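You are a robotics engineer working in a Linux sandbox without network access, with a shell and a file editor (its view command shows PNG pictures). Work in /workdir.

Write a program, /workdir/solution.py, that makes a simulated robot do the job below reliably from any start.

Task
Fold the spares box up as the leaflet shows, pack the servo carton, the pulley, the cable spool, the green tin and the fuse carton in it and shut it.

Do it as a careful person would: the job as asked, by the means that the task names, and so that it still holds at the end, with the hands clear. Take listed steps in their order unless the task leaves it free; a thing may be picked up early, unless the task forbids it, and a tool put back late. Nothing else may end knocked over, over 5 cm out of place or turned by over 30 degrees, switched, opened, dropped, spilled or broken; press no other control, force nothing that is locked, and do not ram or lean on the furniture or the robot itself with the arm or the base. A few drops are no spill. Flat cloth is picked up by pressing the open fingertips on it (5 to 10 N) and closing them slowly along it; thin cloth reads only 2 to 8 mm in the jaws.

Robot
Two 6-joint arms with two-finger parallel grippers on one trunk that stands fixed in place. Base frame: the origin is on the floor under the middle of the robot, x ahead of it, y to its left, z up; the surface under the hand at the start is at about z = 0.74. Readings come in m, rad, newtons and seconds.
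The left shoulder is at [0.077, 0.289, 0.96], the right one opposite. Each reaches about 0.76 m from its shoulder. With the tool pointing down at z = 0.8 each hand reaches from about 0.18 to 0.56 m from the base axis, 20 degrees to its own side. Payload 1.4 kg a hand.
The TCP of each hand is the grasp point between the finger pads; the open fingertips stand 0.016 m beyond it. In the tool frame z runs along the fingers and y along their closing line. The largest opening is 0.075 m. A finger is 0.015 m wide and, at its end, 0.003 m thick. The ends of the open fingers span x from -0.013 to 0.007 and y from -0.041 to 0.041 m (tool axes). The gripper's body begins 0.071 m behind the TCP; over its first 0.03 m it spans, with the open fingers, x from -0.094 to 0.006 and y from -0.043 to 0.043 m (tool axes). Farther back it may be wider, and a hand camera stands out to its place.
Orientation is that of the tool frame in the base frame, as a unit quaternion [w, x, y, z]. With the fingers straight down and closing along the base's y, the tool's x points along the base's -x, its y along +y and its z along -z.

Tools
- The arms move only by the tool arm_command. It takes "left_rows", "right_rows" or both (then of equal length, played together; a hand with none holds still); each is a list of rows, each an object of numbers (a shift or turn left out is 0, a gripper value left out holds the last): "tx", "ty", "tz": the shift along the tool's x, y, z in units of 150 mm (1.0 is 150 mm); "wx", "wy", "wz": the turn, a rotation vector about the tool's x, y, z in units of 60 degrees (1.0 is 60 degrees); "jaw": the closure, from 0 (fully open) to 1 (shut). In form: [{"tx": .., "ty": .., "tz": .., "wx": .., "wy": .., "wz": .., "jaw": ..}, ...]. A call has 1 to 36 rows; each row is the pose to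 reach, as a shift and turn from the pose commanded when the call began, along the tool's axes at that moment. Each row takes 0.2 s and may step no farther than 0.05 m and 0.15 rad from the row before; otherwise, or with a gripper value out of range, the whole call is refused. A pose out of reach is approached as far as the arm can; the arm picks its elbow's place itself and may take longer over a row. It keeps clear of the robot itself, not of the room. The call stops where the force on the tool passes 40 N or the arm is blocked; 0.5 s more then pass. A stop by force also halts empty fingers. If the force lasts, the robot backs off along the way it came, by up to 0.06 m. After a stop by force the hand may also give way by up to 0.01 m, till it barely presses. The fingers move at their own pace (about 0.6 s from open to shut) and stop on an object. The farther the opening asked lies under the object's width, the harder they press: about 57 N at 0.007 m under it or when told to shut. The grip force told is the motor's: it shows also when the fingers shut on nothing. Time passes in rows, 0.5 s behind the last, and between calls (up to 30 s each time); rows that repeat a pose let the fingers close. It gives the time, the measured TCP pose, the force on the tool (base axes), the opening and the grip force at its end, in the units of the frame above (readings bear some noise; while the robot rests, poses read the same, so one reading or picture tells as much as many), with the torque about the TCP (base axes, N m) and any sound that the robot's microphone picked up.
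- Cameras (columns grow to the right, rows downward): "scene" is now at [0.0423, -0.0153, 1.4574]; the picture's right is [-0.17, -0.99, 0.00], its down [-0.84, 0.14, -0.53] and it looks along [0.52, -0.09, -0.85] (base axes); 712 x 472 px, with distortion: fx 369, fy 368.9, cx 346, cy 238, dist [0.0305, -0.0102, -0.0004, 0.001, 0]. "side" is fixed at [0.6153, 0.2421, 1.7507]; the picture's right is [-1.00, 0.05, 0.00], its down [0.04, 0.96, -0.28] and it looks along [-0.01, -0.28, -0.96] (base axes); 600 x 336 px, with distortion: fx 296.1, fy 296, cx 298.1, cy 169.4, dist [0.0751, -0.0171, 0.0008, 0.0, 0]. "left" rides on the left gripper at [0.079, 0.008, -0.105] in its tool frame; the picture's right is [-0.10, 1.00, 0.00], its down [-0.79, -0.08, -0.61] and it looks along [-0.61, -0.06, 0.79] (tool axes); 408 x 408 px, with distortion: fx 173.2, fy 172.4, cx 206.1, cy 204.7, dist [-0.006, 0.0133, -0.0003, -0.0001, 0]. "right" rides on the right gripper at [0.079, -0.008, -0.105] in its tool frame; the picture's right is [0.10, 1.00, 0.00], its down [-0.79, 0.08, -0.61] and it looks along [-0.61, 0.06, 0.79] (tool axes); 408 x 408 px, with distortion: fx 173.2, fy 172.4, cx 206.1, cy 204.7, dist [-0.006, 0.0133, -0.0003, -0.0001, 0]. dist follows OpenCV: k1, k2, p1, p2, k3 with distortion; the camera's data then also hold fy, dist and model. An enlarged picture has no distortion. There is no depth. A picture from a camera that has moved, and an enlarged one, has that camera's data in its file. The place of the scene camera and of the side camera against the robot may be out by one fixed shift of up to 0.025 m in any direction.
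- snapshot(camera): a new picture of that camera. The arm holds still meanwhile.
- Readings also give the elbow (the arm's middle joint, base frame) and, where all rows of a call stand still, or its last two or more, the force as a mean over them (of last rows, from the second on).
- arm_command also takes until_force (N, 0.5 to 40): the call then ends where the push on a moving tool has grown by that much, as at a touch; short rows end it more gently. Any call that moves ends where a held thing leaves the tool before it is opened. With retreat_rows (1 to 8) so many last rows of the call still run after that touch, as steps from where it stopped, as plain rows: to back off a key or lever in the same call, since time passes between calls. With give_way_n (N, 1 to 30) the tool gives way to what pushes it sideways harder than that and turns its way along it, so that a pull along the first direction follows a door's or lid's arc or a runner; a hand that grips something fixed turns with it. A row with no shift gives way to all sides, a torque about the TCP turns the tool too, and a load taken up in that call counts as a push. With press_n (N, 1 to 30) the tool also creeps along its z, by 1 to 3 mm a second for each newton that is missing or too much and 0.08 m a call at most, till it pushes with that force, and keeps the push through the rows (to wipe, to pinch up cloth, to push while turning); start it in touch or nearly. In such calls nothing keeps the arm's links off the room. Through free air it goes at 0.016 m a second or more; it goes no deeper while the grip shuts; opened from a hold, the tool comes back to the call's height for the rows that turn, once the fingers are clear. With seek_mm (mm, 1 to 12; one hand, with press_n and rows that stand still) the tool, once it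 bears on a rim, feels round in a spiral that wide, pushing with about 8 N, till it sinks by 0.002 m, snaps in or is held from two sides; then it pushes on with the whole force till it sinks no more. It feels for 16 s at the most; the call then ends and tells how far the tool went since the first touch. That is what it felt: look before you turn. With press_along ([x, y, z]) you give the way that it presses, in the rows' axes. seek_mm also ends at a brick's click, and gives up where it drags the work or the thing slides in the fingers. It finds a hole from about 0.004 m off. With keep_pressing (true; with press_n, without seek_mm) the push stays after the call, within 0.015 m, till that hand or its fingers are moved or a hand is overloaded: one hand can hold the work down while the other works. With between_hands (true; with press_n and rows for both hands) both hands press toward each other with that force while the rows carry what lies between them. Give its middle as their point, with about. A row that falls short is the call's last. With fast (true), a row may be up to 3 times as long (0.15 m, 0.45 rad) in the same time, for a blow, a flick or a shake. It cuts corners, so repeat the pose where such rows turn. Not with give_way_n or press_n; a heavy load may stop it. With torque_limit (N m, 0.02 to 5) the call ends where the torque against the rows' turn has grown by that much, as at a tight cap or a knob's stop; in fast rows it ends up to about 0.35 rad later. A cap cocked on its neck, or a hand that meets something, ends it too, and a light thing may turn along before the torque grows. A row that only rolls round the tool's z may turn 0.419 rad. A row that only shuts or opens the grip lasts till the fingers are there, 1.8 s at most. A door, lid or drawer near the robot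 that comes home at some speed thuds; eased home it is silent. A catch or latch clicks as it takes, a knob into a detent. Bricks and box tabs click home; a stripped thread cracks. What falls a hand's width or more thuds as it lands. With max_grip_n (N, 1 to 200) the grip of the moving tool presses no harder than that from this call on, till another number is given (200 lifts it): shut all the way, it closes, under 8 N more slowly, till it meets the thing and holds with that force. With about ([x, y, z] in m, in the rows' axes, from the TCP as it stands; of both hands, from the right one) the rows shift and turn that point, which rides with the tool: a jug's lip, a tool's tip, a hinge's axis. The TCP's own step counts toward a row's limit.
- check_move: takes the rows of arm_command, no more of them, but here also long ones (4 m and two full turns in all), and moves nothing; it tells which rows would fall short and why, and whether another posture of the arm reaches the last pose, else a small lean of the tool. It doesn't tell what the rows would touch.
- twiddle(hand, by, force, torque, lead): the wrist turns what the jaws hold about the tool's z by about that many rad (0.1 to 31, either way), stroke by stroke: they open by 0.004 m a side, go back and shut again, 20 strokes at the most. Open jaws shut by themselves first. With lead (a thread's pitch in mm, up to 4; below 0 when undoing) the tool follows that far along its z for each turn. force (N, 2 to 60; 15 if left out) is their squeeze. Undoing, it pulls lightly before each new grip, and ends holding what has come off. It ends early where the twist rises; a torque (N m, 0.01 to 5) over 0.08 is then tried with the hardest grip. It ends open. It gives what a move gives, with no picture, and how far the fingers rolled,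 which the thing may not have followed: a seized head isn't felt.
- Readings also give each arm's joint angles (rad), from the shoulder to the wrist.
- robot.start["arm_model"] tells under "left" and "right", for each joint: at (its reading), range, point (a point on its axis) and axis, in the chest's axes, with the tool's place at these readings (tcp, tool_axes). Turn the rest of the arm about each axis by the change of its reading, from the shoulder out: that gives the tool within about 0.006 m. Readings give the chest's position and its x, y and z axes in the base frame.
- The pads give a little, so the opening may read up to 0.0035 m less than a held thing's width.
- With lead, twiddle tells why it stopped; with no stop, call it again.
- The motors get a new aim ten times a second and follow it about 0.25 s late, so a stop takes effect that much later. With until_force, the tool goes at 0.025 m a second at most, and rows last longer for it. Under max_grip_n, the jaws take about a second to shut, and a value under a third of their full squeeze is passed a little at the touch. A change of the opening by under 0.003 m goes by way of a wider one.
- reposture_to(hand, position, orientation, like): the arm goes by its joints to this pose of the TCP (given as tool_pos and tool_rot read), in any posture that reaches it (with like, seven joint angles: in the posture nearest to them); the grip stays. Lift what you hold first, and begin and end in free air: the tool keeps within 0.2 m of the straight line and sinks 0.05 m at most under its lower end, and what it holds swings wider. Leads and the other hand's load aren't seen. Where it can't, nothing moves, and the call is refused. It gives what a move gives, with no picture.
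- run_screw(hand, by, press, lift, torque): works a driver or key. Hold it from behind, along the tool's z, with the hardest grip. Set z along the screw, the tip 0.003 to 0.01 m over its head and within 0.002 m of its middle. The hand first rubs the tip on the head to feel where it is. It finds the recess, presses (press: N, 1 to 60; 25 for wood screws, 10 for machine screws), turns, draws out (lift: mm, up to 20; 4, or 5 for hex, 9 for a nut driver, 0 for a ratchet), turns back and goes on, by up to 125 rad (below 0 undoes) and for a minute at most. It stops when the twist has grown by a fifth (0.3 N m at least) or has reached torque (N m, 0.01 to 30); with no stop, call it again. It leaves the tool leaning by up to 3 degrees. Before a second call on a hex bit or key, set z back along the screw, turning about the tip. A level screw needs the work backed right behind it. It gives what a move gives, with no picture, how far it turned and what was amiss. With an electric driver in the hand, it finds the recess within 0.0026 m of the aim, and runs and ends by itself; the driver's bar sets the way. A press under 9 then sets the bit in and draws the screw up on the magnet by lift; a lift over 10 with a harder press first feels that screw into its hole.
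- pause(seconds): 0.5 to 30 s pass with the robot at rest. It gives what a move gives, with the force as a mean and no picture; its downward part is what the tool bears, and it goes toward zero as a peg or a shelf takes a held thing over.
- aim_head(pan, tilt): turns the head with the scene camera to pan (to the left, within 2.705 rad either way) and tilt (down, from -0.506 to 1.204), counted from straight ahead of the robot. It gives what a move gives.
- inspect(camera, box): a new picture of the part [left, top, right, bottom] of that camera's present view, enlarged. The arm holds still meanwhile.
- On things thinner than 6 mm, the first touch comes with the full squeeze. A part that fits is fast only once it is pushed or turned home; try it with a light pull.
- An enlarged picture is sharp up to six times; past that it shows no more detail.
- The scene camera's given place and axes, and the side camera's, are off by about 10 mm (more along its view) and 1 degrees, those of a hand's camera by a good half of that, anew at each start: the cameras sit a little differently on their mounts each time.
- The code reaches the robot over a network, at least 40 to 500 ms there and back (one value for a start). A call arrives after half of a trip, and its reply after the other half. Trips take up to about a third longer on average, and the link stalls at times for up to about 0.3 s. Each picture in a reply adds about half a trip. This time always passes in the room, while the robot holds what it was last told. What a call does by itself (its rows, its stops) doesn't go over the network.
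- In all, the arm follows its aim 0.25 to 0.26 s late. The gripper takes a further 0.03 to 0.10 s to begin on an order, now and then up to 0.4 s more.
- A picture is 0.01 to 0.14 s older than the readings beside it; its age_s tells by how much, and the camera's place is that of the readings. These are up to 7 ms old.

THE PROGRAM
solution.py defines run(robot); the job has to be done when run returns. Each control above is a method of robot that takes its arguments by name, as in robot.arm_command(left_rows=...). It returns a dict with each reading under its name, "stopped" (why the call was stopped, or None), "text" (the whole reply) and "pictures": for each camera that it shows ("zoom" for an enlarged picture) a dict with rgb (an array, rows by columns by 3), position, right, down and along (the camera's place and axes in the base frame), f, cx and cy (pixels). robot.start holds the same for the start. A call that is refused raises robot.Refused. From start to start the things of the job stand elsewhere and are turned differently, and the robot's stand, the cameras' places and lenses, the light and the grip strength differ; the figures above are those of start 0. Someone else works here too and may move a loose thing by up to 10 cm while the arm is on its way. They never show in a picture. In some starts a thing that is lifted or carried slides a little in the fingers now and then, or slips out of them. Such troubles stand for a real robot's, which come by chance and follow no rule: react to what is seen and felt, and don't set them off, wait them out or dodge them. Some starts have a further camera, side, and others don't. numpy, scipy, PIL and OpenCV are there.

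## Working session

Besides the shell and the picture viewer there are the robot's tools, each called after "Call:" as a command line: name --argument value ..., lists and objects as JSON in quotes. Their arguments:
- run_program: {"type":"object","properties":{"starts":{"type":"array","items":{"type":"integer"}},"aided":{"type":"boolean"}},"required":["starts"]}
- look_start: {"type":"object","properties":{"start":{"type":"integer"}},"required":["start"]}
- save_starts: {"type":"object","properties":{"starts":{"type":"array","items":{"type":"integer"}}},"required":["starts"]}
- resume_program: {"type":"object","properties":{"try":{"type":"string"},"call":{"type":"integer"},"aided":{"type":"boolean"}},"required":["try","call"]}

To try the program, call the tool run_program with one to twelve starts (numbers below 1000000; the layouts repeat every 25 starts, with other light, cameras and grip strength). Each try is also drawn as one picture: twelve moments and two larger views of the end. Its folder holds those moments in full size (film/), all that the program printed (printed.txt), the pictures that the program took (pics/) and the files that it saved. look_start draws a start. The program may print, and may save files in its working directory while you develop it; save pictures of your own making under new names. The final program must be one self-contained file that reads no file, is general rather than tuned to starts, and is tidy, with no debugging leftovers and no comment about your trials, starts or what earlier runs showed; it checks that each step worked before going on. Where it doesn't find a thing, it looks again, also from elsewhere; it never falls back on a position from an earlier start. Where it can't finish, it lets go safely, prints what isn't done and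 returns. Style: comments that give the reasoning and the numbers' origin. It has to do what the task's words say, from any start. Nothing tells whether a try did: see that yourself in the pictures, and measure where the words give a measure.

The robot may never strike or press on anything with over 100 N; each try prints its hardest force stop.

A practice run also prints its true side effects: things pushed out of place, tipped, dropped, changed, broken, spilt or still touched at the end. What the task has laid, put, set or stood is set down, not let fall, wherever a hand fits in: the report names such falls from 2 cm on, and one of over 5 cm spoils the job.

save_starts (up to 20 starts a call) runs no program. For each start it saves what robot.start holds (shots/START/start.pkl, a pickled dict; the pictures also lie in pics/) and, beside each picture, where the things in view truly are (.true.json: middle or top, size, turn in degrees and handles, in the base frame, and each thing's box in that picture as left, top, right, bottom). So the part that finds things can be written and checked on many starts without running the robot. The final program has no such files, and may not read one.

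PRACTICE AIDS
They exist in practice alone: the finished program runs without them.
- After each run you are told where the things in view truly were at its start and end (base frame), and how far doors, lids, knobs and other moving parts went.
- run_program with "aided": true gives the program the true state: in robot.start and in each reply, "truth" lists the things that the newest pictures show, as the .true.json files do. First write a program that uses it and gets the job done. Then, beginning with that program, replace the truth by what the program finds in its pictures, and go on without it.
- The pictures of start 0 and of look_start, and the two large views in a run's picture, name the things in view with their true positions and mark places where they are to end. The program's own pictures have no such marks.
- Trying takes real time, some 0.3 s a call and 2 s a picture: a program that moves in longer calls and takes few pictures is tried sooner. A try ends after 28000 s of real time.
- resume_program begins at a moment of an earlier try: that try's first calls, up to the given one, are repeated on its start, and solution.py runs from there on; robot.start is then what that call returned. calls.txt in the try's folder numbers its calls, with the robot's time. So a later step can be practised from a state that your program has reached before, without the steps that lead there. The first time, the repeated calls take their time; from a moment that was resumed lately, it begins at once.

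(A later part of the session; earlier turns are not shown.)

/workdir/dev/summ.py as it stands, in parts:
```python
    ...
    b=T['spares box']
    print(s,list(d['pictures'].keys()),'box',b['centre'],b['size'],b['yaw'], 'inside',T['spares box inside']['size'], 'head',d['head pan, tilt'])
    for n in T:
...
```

View /workdir/dev/m0.png

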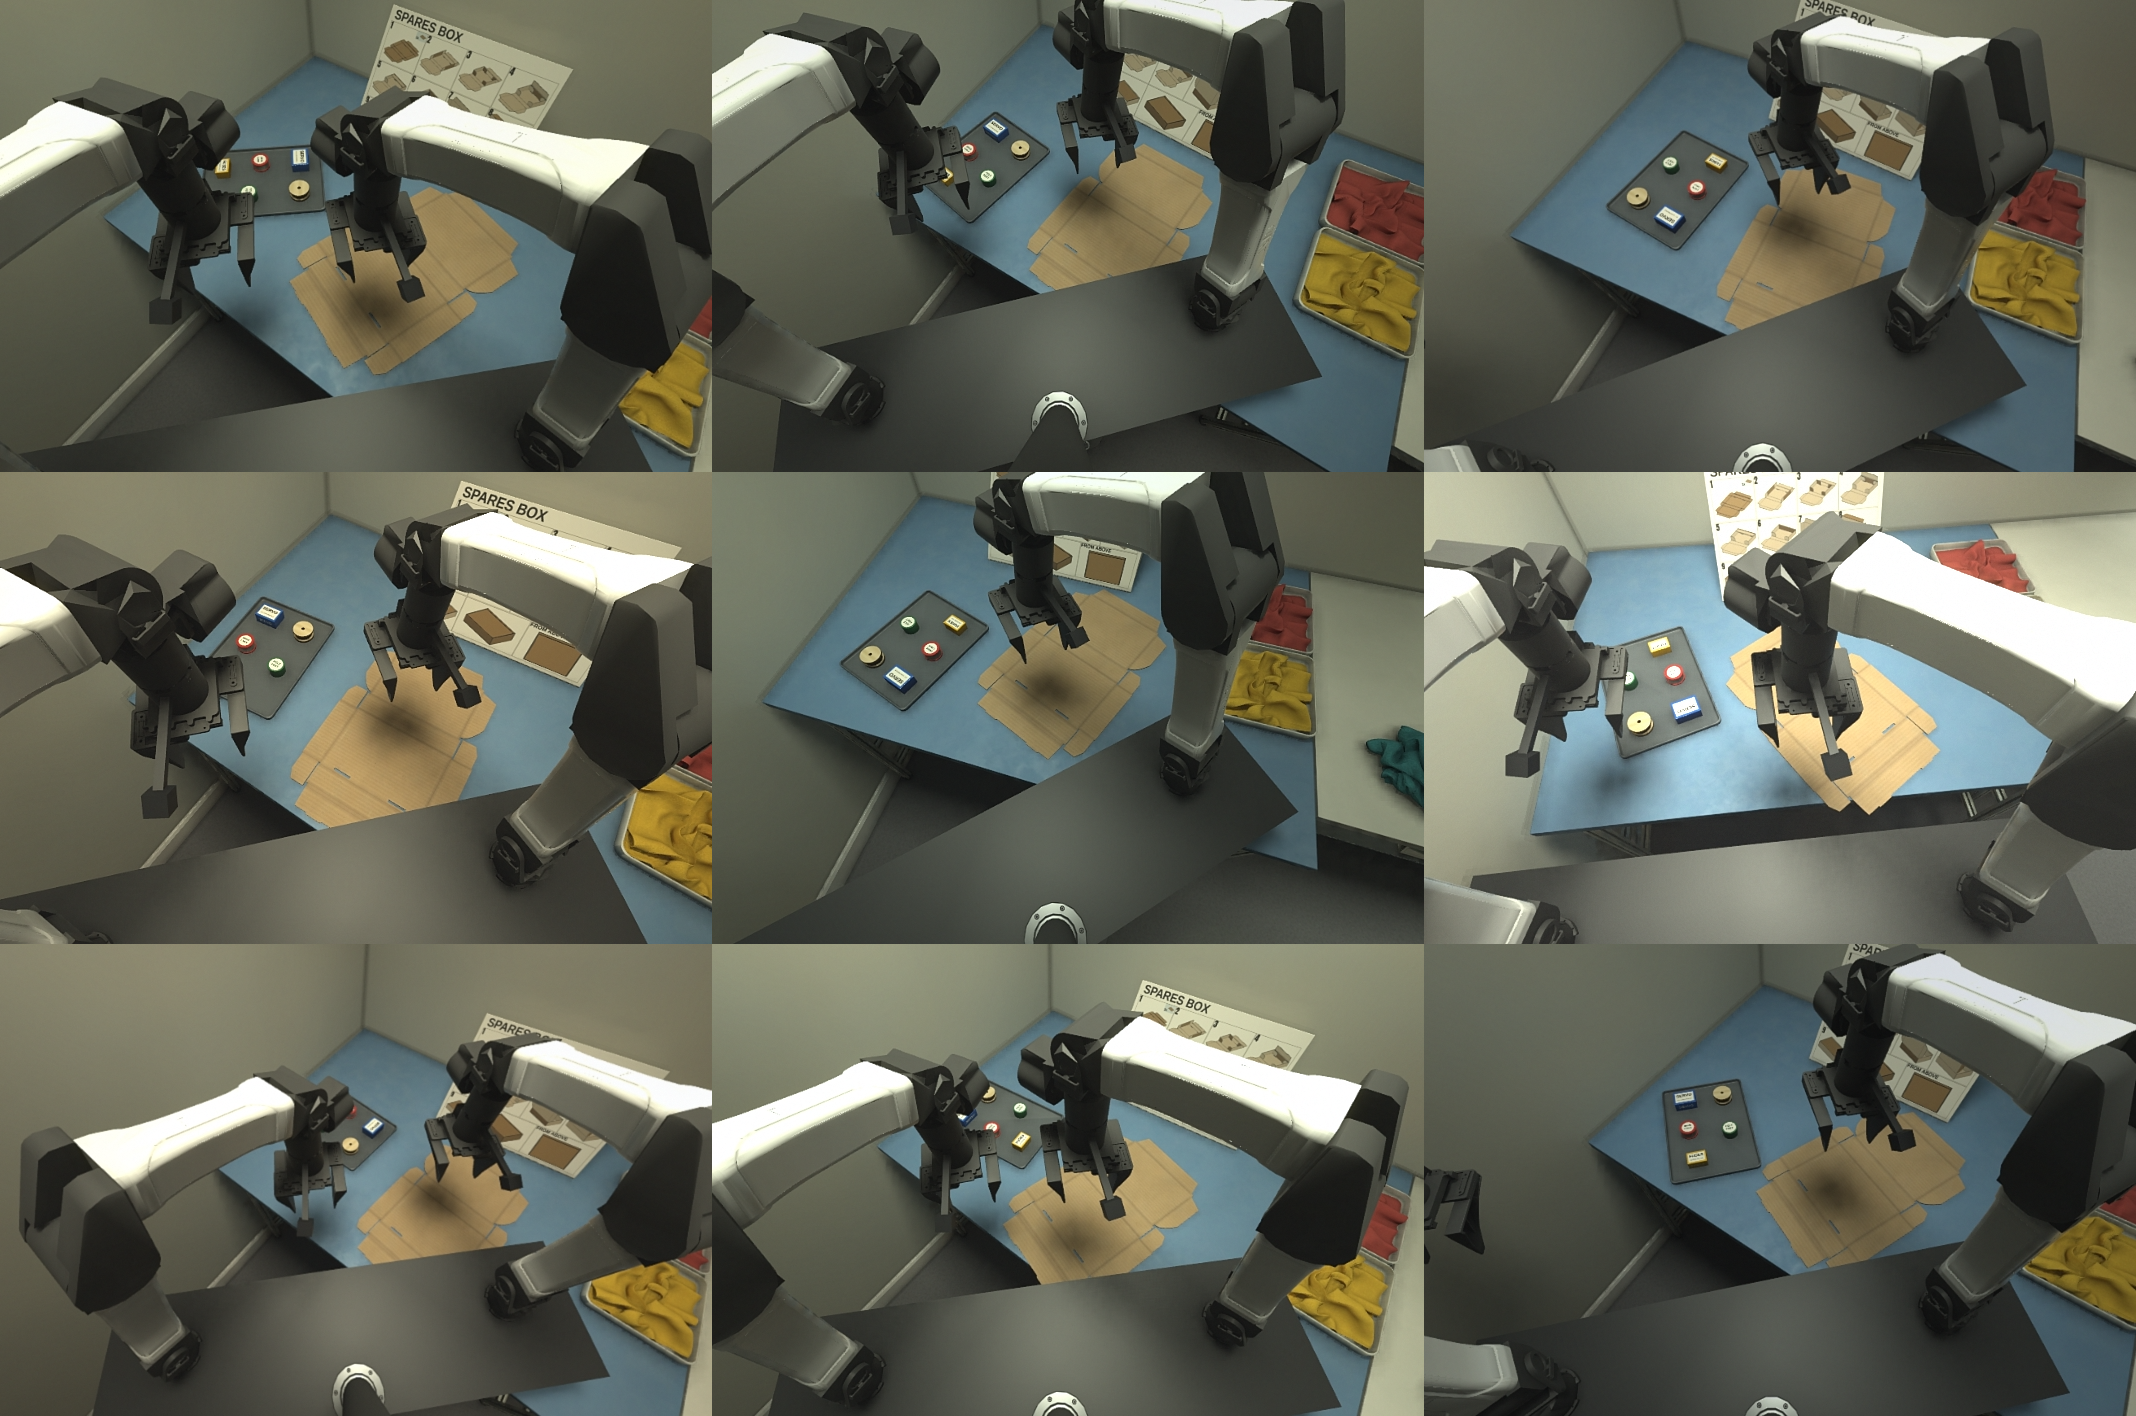

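View /workdir/dev/m9.png

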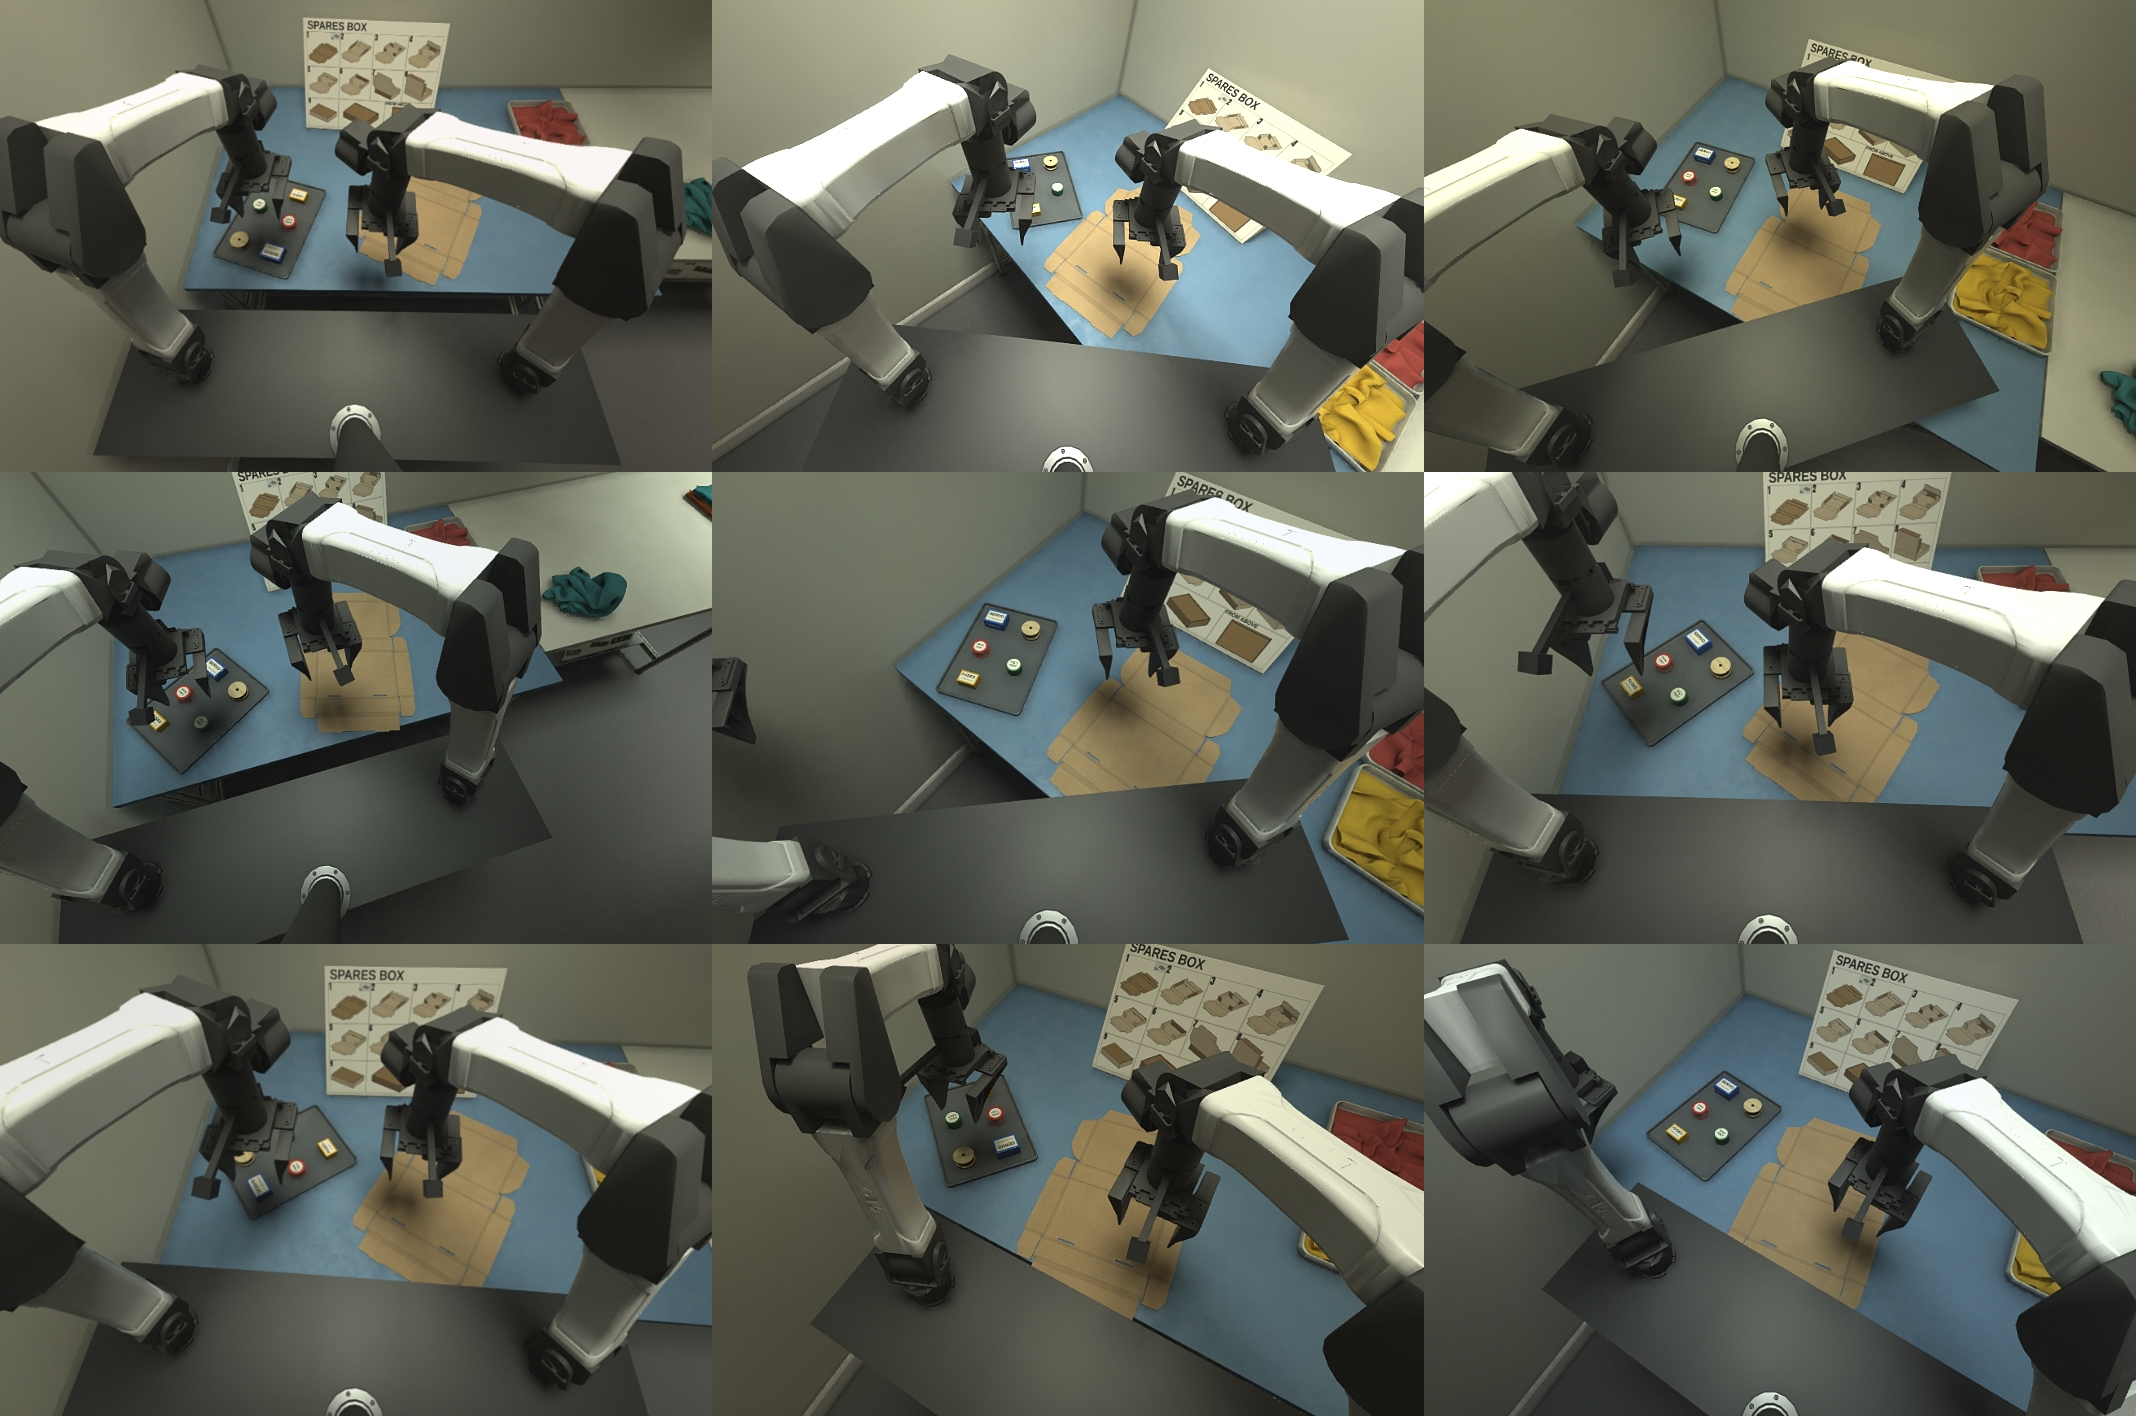

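View /workdir/dev/m18.png

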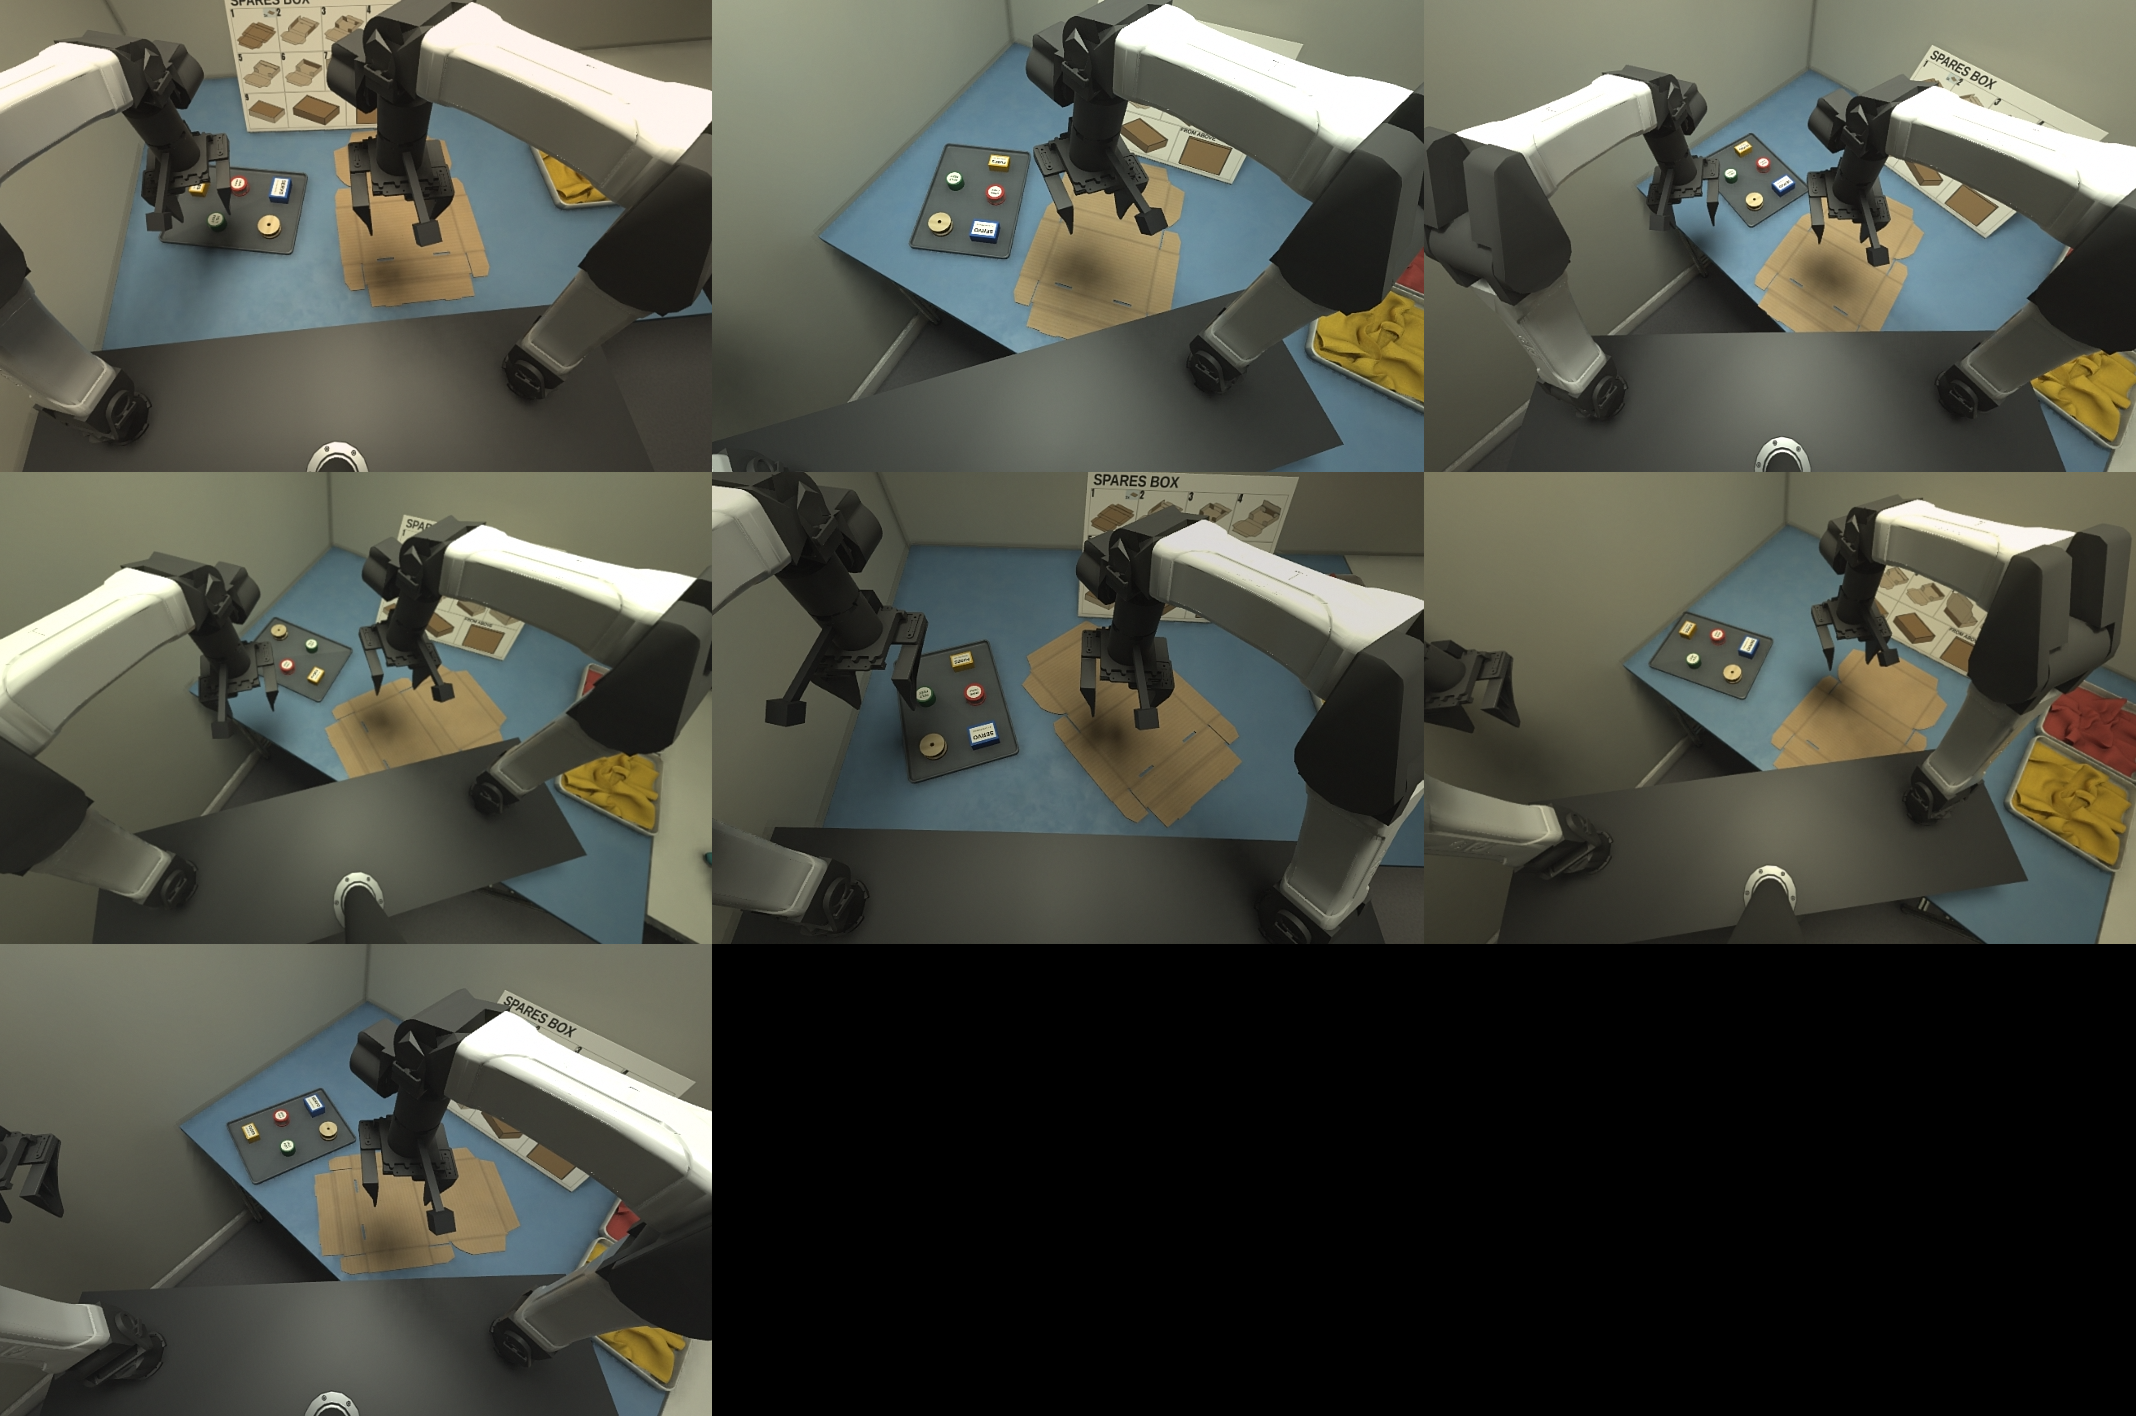

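```bash
cd /workdir; cat > solution.py <<'E'
import numpy as np, json
from PIL import Image
def run(robot):
    r=robot.reposture_to(hand='right',position=[0.25,-0.5,1.0],orientation=[0,0,1,0])
    print(r['text'])
    r=robot.reposture_to(hand='left',position=[0.25,0.5,1.0],orientation=[0,0,1,0])
    print(r['text']); print(r.keys())
    r=robot.aim_head(pan=-0.2,tilt=0.7)
    print(r['text']); print(r.keys(), r['pictures'].keys())
    r=robot.snapshot(camera='scene')
    print(r['text'])
    p=r['pictures']['scene']
    Image.fromarray(p['rgb']).save('a.png')
    for i,b in enumerate([[250,60,490,260],[250,80,370,170],[350,80,470,170],[250,150,370,240],[350,150,470,240]]):
        r=robot.inspect(camera='scene',box=b)
        p=r['pictures']['zoom']
        print({k:(v if k!='rgb' else v.shape) for k,v in p.items()})
    r=robot.aim_head(pan=-0.3,tilt=1.1)
    r=robot.snapshot(camera='scene')
    r=robot.inspect(camera='scene',box=[240,120,480,350])
    print(json.dumps(r.get('truth')))
E
```

```text
(no output)
```

Call:
run_program --starts '[9]' --aided true

```text
start 9: the program ran to its end; ended at 7 s after 12 calls; force stops 1, the hardest at 40 N; side effects: none; picture: runs/003_start9/film.png
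truly, at the start (base frame, m): spares box middle [0.461, -0.186, 0.741], turned -117.0 degrees; servo carton middle [0.34, 0.213, 0.757], turned 73.0 degrees; spares box inside top [0.462, -0.187, 0.743], turned -117.0 degrees; pulley middle [0.374, 0.306, 0.756], turned 73.0 degrees; cable spool middle [0.434, 0.181, 0.756], turned 73.0 degrees; green tin middle [0.489, 0.27, 0.756], turned 73.0 degrees; fuse carton middle [0.526, 0.162, 0.755], turned 73.0 degrees; spares box inner wall middle [0.326, -0.119, 0.741], turned to 0.0 degrees (shut 90.0, open 0.0); spares tray middle [0.445, 0.23, 0.746], turned 73.0 degrees; spares box wall top middle [0.349, -0.13, 0.741], turned to -0.0 degrees (shut 90.0, open 0.0); spares box front wall middle [0.372, -0.141, 0.741], turned to -0.0 degrees (shut 90.0, open 0.0); spares box left front ear middle [0.429, -0.02, 0.741], turned to -0.0 degrees (shut 90.0, open 0.0); spares box right front ear middle [0.31, -0.26, 0.741], turned to -0.0 degrees (shut 90.0, open 0.0); spares box left side middle [0.521, -0.066, 0.741], turned to 0.0 degrees (shut 90.0, open 0.0); spares box right side middle [0.401, -0.306, 0.741], turned to 0.0 degrees (shut 90.0, open 0.0); spares box back wall middle [0.549, -0.23, 0.741], turned to -0.0 degrees (shut 90.0, open 0.0)
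truly, at the end (base frame, m): spares box middle [0.461, -0.186, 0.741], turned -117.0 degrees; servo carton middle [0.34, 0.213, 0.757], turned 73.0 degrees; spares box inside top [0.462, -0.187, 0.743], turned -117.0 degrees; pulley middle [0.374, 0.306, 0.756], turned 73.0 degrees; cable spool middle [0.434, 0.181, 0.756], turned 73.0 degrees; green tin middle [0.489, 0.27, 0.756], turned 73.0 degrees; fuse carton middle [0.526, 0.162, 0.755], turned 73.0 degrees; spares tray middle [0.445, 0.23, 0.746], turned 73.0 degrees; spares box right side middle [0.401, -0.306, 0.741], turned to 0.0 degrees (shut 90.0, open 0.0); spares box right front ear middle [0.31, -0.26, 0.741], turned to -0.0 degrees (shut 90.0, open 0.0); spares box right back ear middle [0.489, -0.35, 0.741], turned to 0.0 degrees (shut 90.0, open 0.0); spares box right lid wing middle [0.581, -0.385, 0.741], turned to 0.0 degrees (shut 90.0, open 0.0)
truly, parts that move: spares box inner wall turns from 90 (shut) to 0 (open) degrees: 0 at the start, 0 to 0 on the way, 0 at the end; spares box wall top turns from 90 (shut) to 0 (open) degrees: -0 at the start, -0 to -0 on the way, -0 at the end; spares box front wall turns from 90 (shut) to 0 (open) degrees: -0 at the start, -0 to -0 on the way, -0 at the end; spares box left front ear turns from 90 (shut) to 0 (open) degrees: -0 at the start, -0 to -0 on the way, -0 at the end; spares box right front ear turns from 90 (shut) to 0 (open) degrees: -0 at the start, -0 to -0 on the way, -0 at the end; spares box left side turns from 90 (shut) to 0 (open) degrees: 0 at the start, 0 to 0 on the way, 0 at the end; spares box right side turns from 90 (shut) to 0 (open) degrees: 0 at the start, 0 to 0 on the way, 0 at the end; spares box back wall turns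 from 90 (shut) to 0 (open) degrees: -0 at the start, -0 to -0 on the way, -0 at the end
028, 'rgb': (475, 712, 3)}
{'position': array([ 0.0672, -0.0232,  1.4902]), 'right': array([-0.2008, -0.9796,  0.    ]), 'down': array([-0.6316,  0.1295, -0.7644]), 'along': array([ 0.7488, -0.1535, -0.6447]), 'f': 1550.3, 'cx': 545.6, 'cy': 463.8, 'age_s': 0.052, 'rgb': (475, 712, 3)}
{'position': array([ 0.0672, -0.0232,  1.4902]), 'right': array([-0.2008, -0.9796,  0.    ]), 'down': array([-0.6316,  0.1295, -0.7644]), 'along': array([ 0.7488, -0.1535, -0.6447]), 'f': 1550.3, 'cx': 19.7, 'cy': 463.8, 'age_s': 0.042, 'rgb': (475, 712, 3)}
[{"name": "spares box", "centre": [0.461, -0.186, 0.741], "size": [0.223, 0.153, 0.003], "yaw": -117.0, "tilt": 0, "foot_top_z": [0.74, 0.743]}, {"name": "servo carton", "centre": [0.34, 0.213, 0.757], "size": [0.056, 0.042, 0.026], "yaw": 73.0, "tilt": 0, "foot_top_z": [0.744, 0.77]}, {"name": "spares box inside", "top": [0.462, -0.187, 0.743], "size": [0.196, 0.116], "yaw": -117.0}, {"name": "pulley", "centre": [0.374, 0.306, 0.756], "size": [0.048, 0.048, 0.024], "yaw": 73.0, "tilt": 0, "foot_top_z": [0.744, 0.768]}, {"name": "cable spool", "centre": [0.434, 0.181, 0.756], "size": [0.042, 0.042, 0.024], "yaw": 73.0, "tilt": 0, "foot_top_z": [0.744, 0.768]}, {"name": "green tin", "centre": [0.489, 0.27, 0.756], "size": [0.039, 0.039, 0.025], "yaw": 73.0, "tilt": 0, "foot_top_z": [0.744, 0.769]}, {"name": "fuse carton", "centre": [0.526, 0.162, 0.755], "size": [0.046, 0.032, 0.022], "yaw": 73.0, "tilt": 0, "foot_top_z": [0.744, 0.766]}, {"name": "spares tray", "centre": [0.445, 0.23, 0.746], "size": [0.22, 0.3, 0.012], "yaw": 73.0, "tilt": 0, "foot_top_z": [0.74, 0.752]}, {"name": "spares box right side", "centre": [0.401, -0.306, 0.741], "moves":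 "turns", "axis": [-0.89, 0.45, 0.0], "pivot": [0.411, -0.286, 0.741], "now": 0.0, "shut_open": [90.0, 0.0]}, {"name": "spares box right front ear", "centre": [0.31, -0.26, 0.741], "handles": [[0.292, -0.246, 0.741]], "moves": "turns", "axis": [0.45, 0.89, 0.0], "pivot": [0.335, -0.274, 0.741], "now": -0.0, "shut_open": [90.0, 0.0]}, {"name": "spares box right back ear", "centre": [0.489, -0.35, 0.741], "handles": [[0.508, -0.355, 0.741]], "moves": "turns", "axis": [-0.45, -0.89, 0.0], "pivot": [0.466, -0.339, 0.741], "now": 0.0, "shut_open": [90.0, 0.0]}, {"name": "spares box right lid wing", "centre": [0.581, -0.385, 0.741], "handles": [[0.584, -0.4, 0.741]], "moves": "turns", "axis": [-0.89, 0.45, 0.0], "pivot": [0.586, -0.368, 0.741], "now": 0.0, "shut_open": [90.0, 0.0]}]
```

```bash
cd /workdir; ls -R runs/003_start9; cat runs/003_start9/printed.txt | head -120; cat runs/003_start9/calls.txt
```

```text
runs/003_start9:
a.png
calls.txt
film
film.png
pics
printed.txt
solution.py

runs/003_start9/film:
00_0s.png
01_0s.png
02_4s.png
03_4s.png
04_4s.png
05_4s.png
06_7s.png
07_7s.png
08_7s.png
09_7s.png
10_7s.png
11_7s.png

runs/003_start9/pics:
000_left.json
000_left.png
000_right.json
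000_right.png
000_scene.json
000_scene.png
000_side.json
000_side.png
004_scene.json
004_scene.png
005_zoom.json
005_zoom.png
006_zoom.json
006_zoom.png
007_zoom.json
007_zoom.png
008_zoom.json
008_zoom.png
009_zoom.json
009_zoom.png
011_scene.json
011_scene.png
012_zoom.json
012_zoom.png
time_s: 1.8
left_tool_pos: [0.3416, 0.1997, 0.9513]
left_tool_rot: [-0.002, -0.001, 1.0, 0.003]
left_ft_force: [0.7, 0.0, -0.4]
left_wrist_torque: [-0.01, -0.01, 0.03]
left_grip_width: 0.0751
left_grip_force: 0.0
left_joint angles: [0.3, 0.271, 0.0, 1.632, 1.244, 1.574, 0.302]
left_elbow: [0.1435, 0.2748, 1.2156]
right_tool_pos: [0.2506, -0.502, 0.9986]
right_tool_rot: [-0.002, 0.003, 1.0, -0.003]
right_ft_force: [1.4, -0.4, 0.5]
right_wrist_torque: [0.04, 0.01, -0.04]
right_grip_width: 0.075
right_grip_force: 0.0
right_joint angles: [-0.707, 0.143, 0.0, 1.599, 1.398, 1.578, -0.702]
right_elbow: [0.1044, -0.3352, 1.2211]
chest position: [0.0002, 0.0001, 0.9601]
chest axes: [[1.0, -0.0002, 0.0], [0.0002, 1.0, 0.0], [0.0, 0.0, 1.0]]
head pan, tilt: [0.016, 1.07]
time_s: 3.1
left_tool_pos: [0.3343, 0.3835, 0.9782]
left_tool_rot: [0.016, -0.009, 1.0, -0.023]
left_ft_force: [-1.1, -0.6, 0.1]
left_wrist_torque: [-0.03, 0.04, 0.03]
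left_grip_width: 0.0693
left_grip_force: 0.0
left_joint angles: [-0.286, 0.201, 0.0, 1.606, 1.316, 1.517, -0.267]
left_elbow: [0.1303, 0.3232, 1.2194]
right_tool_pos: [0.2505, -0.5023, 0.9985]
right_tool_rot: [-0.003, 0.003, 1.0, -0.004]
right_ft_force: [-0.8, 0.2, -0.7]
right_wrist_torque: [0.0, -0.03, 0.0]
right_grip_width: 0.075
right_grip_force: 0.1
right_joint angles: [-0.707, 0.143, 0.0, 1.599, 1.398, 1.581, -0.703]
right_elbow: [0.1013, -0.3366, 1.222]
chest position: [0.0002, 0.0001, 0.9601]
chest axes: [[1.0, 0.0001, 0.0], [-0.0001, 1.0, 0.0], [0.0, 0.0, 1.0]]
head pan, tilt: [0.016, 1.07]
stops so far: 1, the hardest at 40 N
stopped (left hand): the force on the tool passed its limit at 40 N (the readings are from after the stop); the commanded pose is now the measured one
dict_keys(['stopped', 'text', 'time_s', 'left_tool_pos', 'left_tool_rot', 'left_ft_force', 'left_wrist_torque', 'left_grip_width', 'left_grip_force', 'left_joint angles', 'left_elbow', 'right_tool_pos', 'right_tool_rot', 'right_ft_force', 'right_wrist_torque', 'right_grip_width', 'right_grip_force', 'right_joint angles', 'right_elbow', 'chest position', 'chest axes', 'head pan, tilt', 'stops so far', 'stopped (left hand)', 'truth', 'pictures'])
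time_s: 4.4
left_tool_pos: [0.3338, 0.3856, 0.9786]
left_tool_rot: [0.014, -0.009, 1.0, -0.017]
left_ft_force: [0.3, -0.5, -0.5]
left_wrist_torque: [-0.04, 0.01, 0.01]
left_grip_width: 0.0693
left_grip_force: 0.1
left_joint angles: [-0.286, 0.201, 0.0, 1.606, 1.318, 1.531, -0.269]
left_elbow: [0.1292, 0.32, 1.2194]
right_tool_pos: [0.2507, -0.502, 0.9986]
right_tool_rot: [-0.003, 0.002, 1.0, -0.004]
right_ft_force: [0.4, 0.3, 0.4]
right_wrist_torque: [-0.02, 0.02, 0.01]
right_grip_width: 0.075
right_grip_force: 0.0
right_joint angles: [-0.707, 0.143, 0.0, 1.599, 1.398, 1.58, -0.703]
right_elbow: [0.104, -0.3354, 1.2192]
chest position: [0.0002, 0.0001, 0.9601]
chest axes: [[1.0, 0.0, 0.0], [0.0, 1.0, 0.0], [0.0, 0.0, 1.0]]
head pan, tilt: [-0.202, 0.702]
stops so far: 1, the hardest at 40 N
dict_keys(['stopped', 'text', 'time_s', 'left_tool_pos', 'left_tool_rot', 'left_ft_force', 'left_wrist_torque', 'left_grip_width', 'left_grip_force', 'left_joint angles', 'left_elbow', 'right_tool_pos', 'right_tool_rot', 'right_ft_force', 'right_wrist_torque', 'right_grip_width', 'right_grip_force', 'right_joint angles', 'right_elbow', 'chest position', 'chest axes', 'head pan, tilt', 'stops so far', 'truth', 'pictures']) dict_keys([])
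taken
{'position': array([ 0.0672, -0.0232,  1.4902]), 'right': array([-0.2008, -0.9796,  0.    ]), 'down': array([-0.6316,  0.1295, -0.7644]), 'along': array([ 0.7488, -0.1535, -0.6447]), 'f': 702.5, 'cx': 299.5, 'cy': 421.9, 'age_s': 0.027, 'rgb': (475, 712, 3)}
{'position': array([ 0.0672, -0.0232,  1.4902]), 'right': array([-0.2008, -0.9796,  0.    ]), 'down': array([-0.6316,  0.1295, -0.7644]), 'along': array([ 0.7488, -0.1535, -0.6447]), 'f': 1564.4, 'cx': 547.1, 'cy': 835.9, 'age_s': 0.028, 'rgb': (475, 712, 3)}
{'position': array([ 0.0672, -0.0232,  1.4902]), 'right': array([-0.2008, -0.9796,  0.    ]), 'down': array([-0.6316,  0.1295, -0.7644]), 'along': array([ 0.7488, -0.1535, -0.6447]), 'f': 1560.1, 'cx': 18.3, 'cy': 833.6, 'age_s': 0.028, 'rgb': (475, 712, 3)}
{'position': array([ 0.0672, -0.0232,  1.4902]), 'right': array([-0.2008, -0.9796,  0.    ]), 'down': array([-0.6316,  0.1295, -0.7644]), 'along': array([ 0.7488, -0.1535, -0.6447]), 'f': 1550.3, 'cx': 545.6, 'cy': 463.8, 'age_s': 0.052, 'rgb': (475, 712, 3)}
{'position': array([ 0.0672, -0.0232,  1.4902]), 'right': array([-0.2008, -0.9796,  0.    ]), 'down': array([-0.6316,  0.1295, -0.7644]), 'along': array([ 0.7488, -0.1535, -0.6447]), 'f': 1550.3, 'cx': 19.7, 'cy': 463.8, 'age_s': 0.042, 'rgb': (475, 712, 3)}
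[{"name": "spares box", "centre": [0.461, -0.186, 0.741], "size": [0.223, 0.153, 0.003], "yaw": -117.0, "tilt": 0, "foot_top_z": [0.74, 0.743]}, {"name": "servo carton", "centre": [0.34, 0.213, 0.757], "size": [0.056, 0.042, 0.026], "yaw": 73.0, "tilt": 0, "foot_top_z": [0.744, 0.77]}, {"name": "spares box inside", "top": [0.462, -0.187, 0.743], "size": [0.196, 0.116], "yaw": -117.0}, {"name": "pulley", "centre": [0.374, 0.306, 0.756], "size": [0.048, 0.048, 0.024], "yaw": 73.0, "tilt": 0, "foot_top_z": [0.744, 0.768]}, {"name": "cable spool", "centre": [0.434, 0.181, 0.756], "size": [0.042, 0.042, 0.024], "yaw": 73.0, "tilt": 0, "foot_top_z": [0.744, 0.768]}, {"name": "green tin", "centre": [0.489, 0.27, 0.756], "size": [0.039, 0.039, 0.025], "yaw": 73.0, "tilt": 0, "foot_top_z": [0.744, 0.769]}, {"name": "fuse carton", "centre": [0.526, 0.162, 0.755], "size": [0.046, 0.032, 0.022], "yaw": 73.0, "tilt": 0, "foot_top_z": [0.744, 0.766]}, {"name": "spares tray", "centre": [0.445, 0.23, 0.746], "size": [0.22, 0.3, 0.012], "yaw": 73.0, "tilt": 0, "foot_top_z": [0.74, 0.752]}, {"name": "spares box right side", "centre": [0.401, -0.306, 0.741], "moves": "turns", "axis": [-0.89, 0.45, 0.0], "pivot": [0.411, -0.286, 0.741], "now": 0.0, "shut_open": [90.0, 0.0]}, {"name": "spares box right front ear", "centre": [0.31, -0.26, 0.741], "handles": [[0.292, -0.246, 0.741]], "moves": "turns", "axis": [0.45, 0.89, 0.0], "pivot": [0.335, -0.274, 0.741], "now": -0.0, "shut_open": [90.0, 0.0]}, {"name": "spares box right back ear", "centre": [0.489, -0.35, 0.741], "handles": [[0.508, -0.355, 0.741]], "moves": "turns", "axis": [-0.45, -0.89, 0.0], "pivot": [0.466, -0.339, 0.741], "now": 0.0, "shut_open": [90.0, 0.0]}, {"name": "spares box right lid wing", "centre": [0.581, -0.385, 0.741],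 "handles": [[0.584, -0.4, 0.741]], "moves": "turns", "axis": [-0.89, 0.45, 0.0], "pivot": [0.586, -0.368, 0.741], "now": 0.0, "shut_open": [90.0, 0.0]}]
1 1.8 s reposture_to
2 3.1 s reposture_to
3 4.4 s aim_head
4 4.5 s snapshot
5 4.8 s inspect
6 4.9 s inspect
7 5.0 s inspect
8 5.1 s inspect
9 5.2 s inspect
10 6.5 s aim_head
11 6.6 s snapshot
12 6.7 s inspect
```

View /workdir/runs/003_start9/film.png

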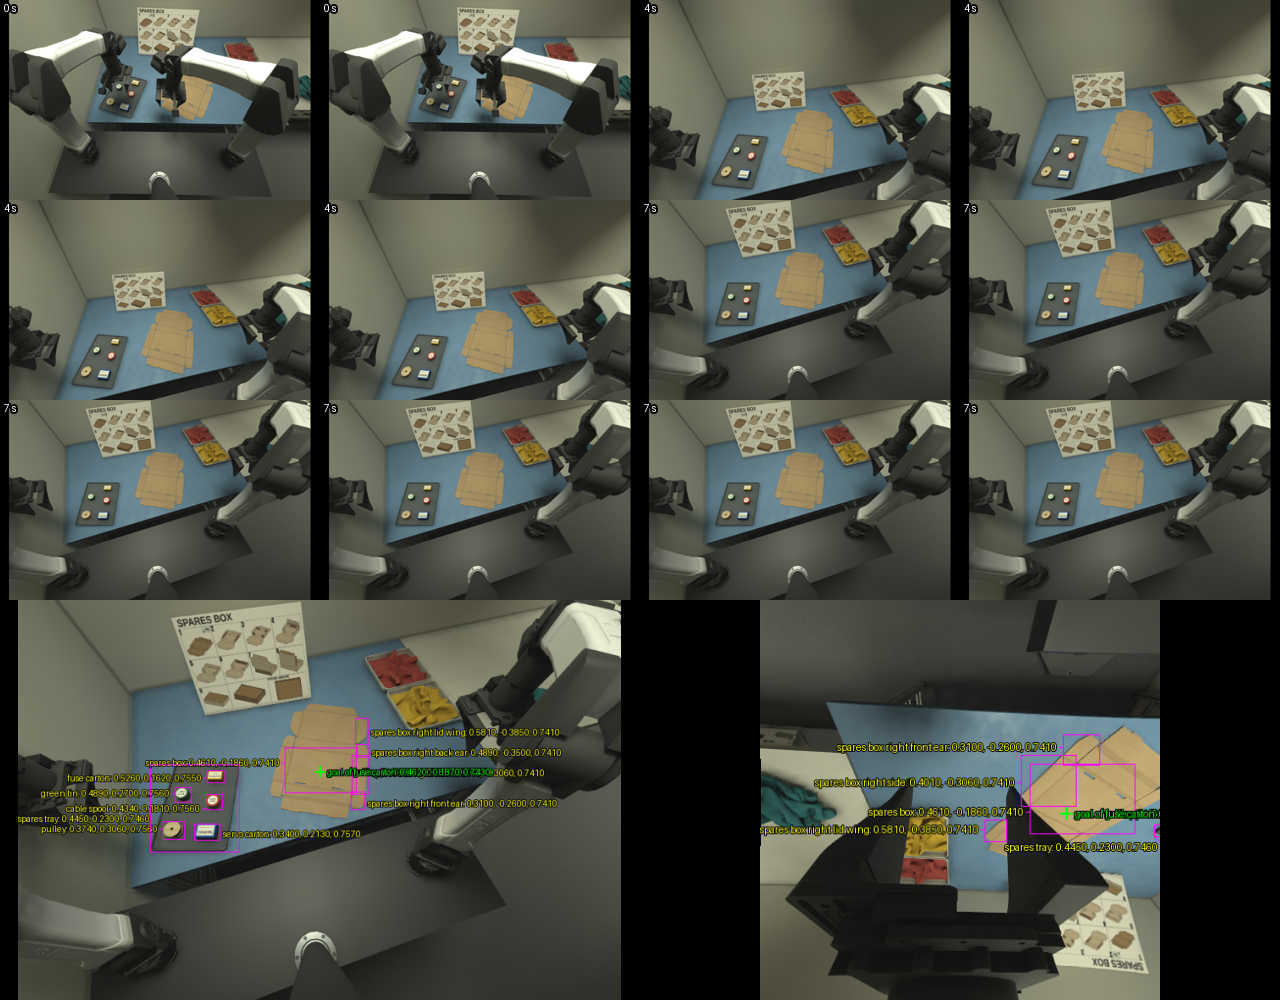

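View /workdir/runs/003_start9/pics/005_zoom.png

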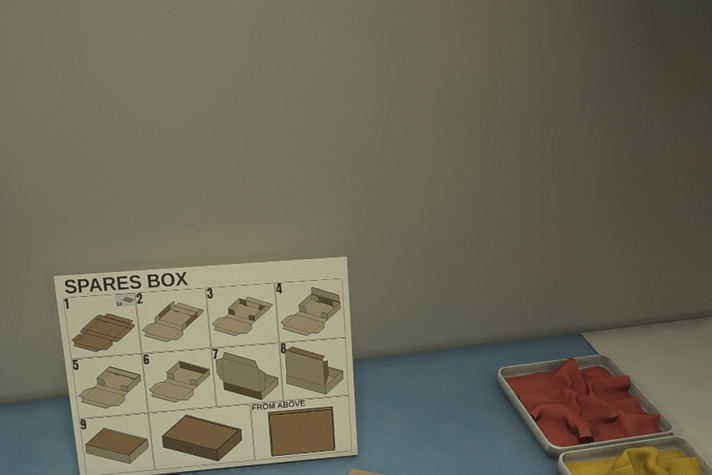

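View /workdir/runs/003_start9/pics/012_zoom.png

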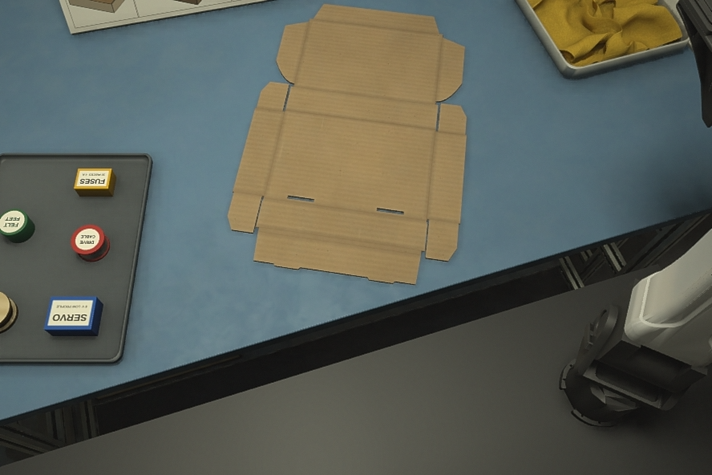

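```bash
cd /workdir; cat > solution.py <<'E'
import numpy as np, json
from PIL import Image
def run(robot):
    r=robot.reposture_to(hand='right',position=[0.25,-0.5,1.0],orientation=[0,0,1,0])
    r=robot.reposture_to(hand='left',position=[0.25,0.3,1.0],orientation=[0,0,1,0])
    r=robot.aim_head(pan=-0.05,tilt=0.7)
    r=robot.snapshot(camera='scene')
    allt={}
    for i,b in enumerate([[260,120,470,260],[270,120,370,190],[350,120,460,190],[270,165,370,230],[350,165,460,230],[270,200,370,270],[350,200,460,270]]):
        r=robot.inspect(camera='scene',box=b)
    r=robot.aim_head(pan=-0.4,tilt=1.0)
    r=robot.snapshot(camera='scene')
    for t in r['truth']: allt[t['name']]=t
    r=robot.inspect(camera='scene',box=[220,100,500,330])
    for t in r['truth']: allt[t['name']]=t
    for x in (230,350):
        for y in (100,175,250):
            r=robot.inspect(camera='scene',box=[x,y,x+130,y+87])
            for t in r['truth']: allt[t['name']]=t
    r=robot.snapshot(camera='side')
    for t in r['truth']: allt[t['name']]=t
    json.dump(allt,open('truth.json','w'))
E
```

```text
(no output)
```

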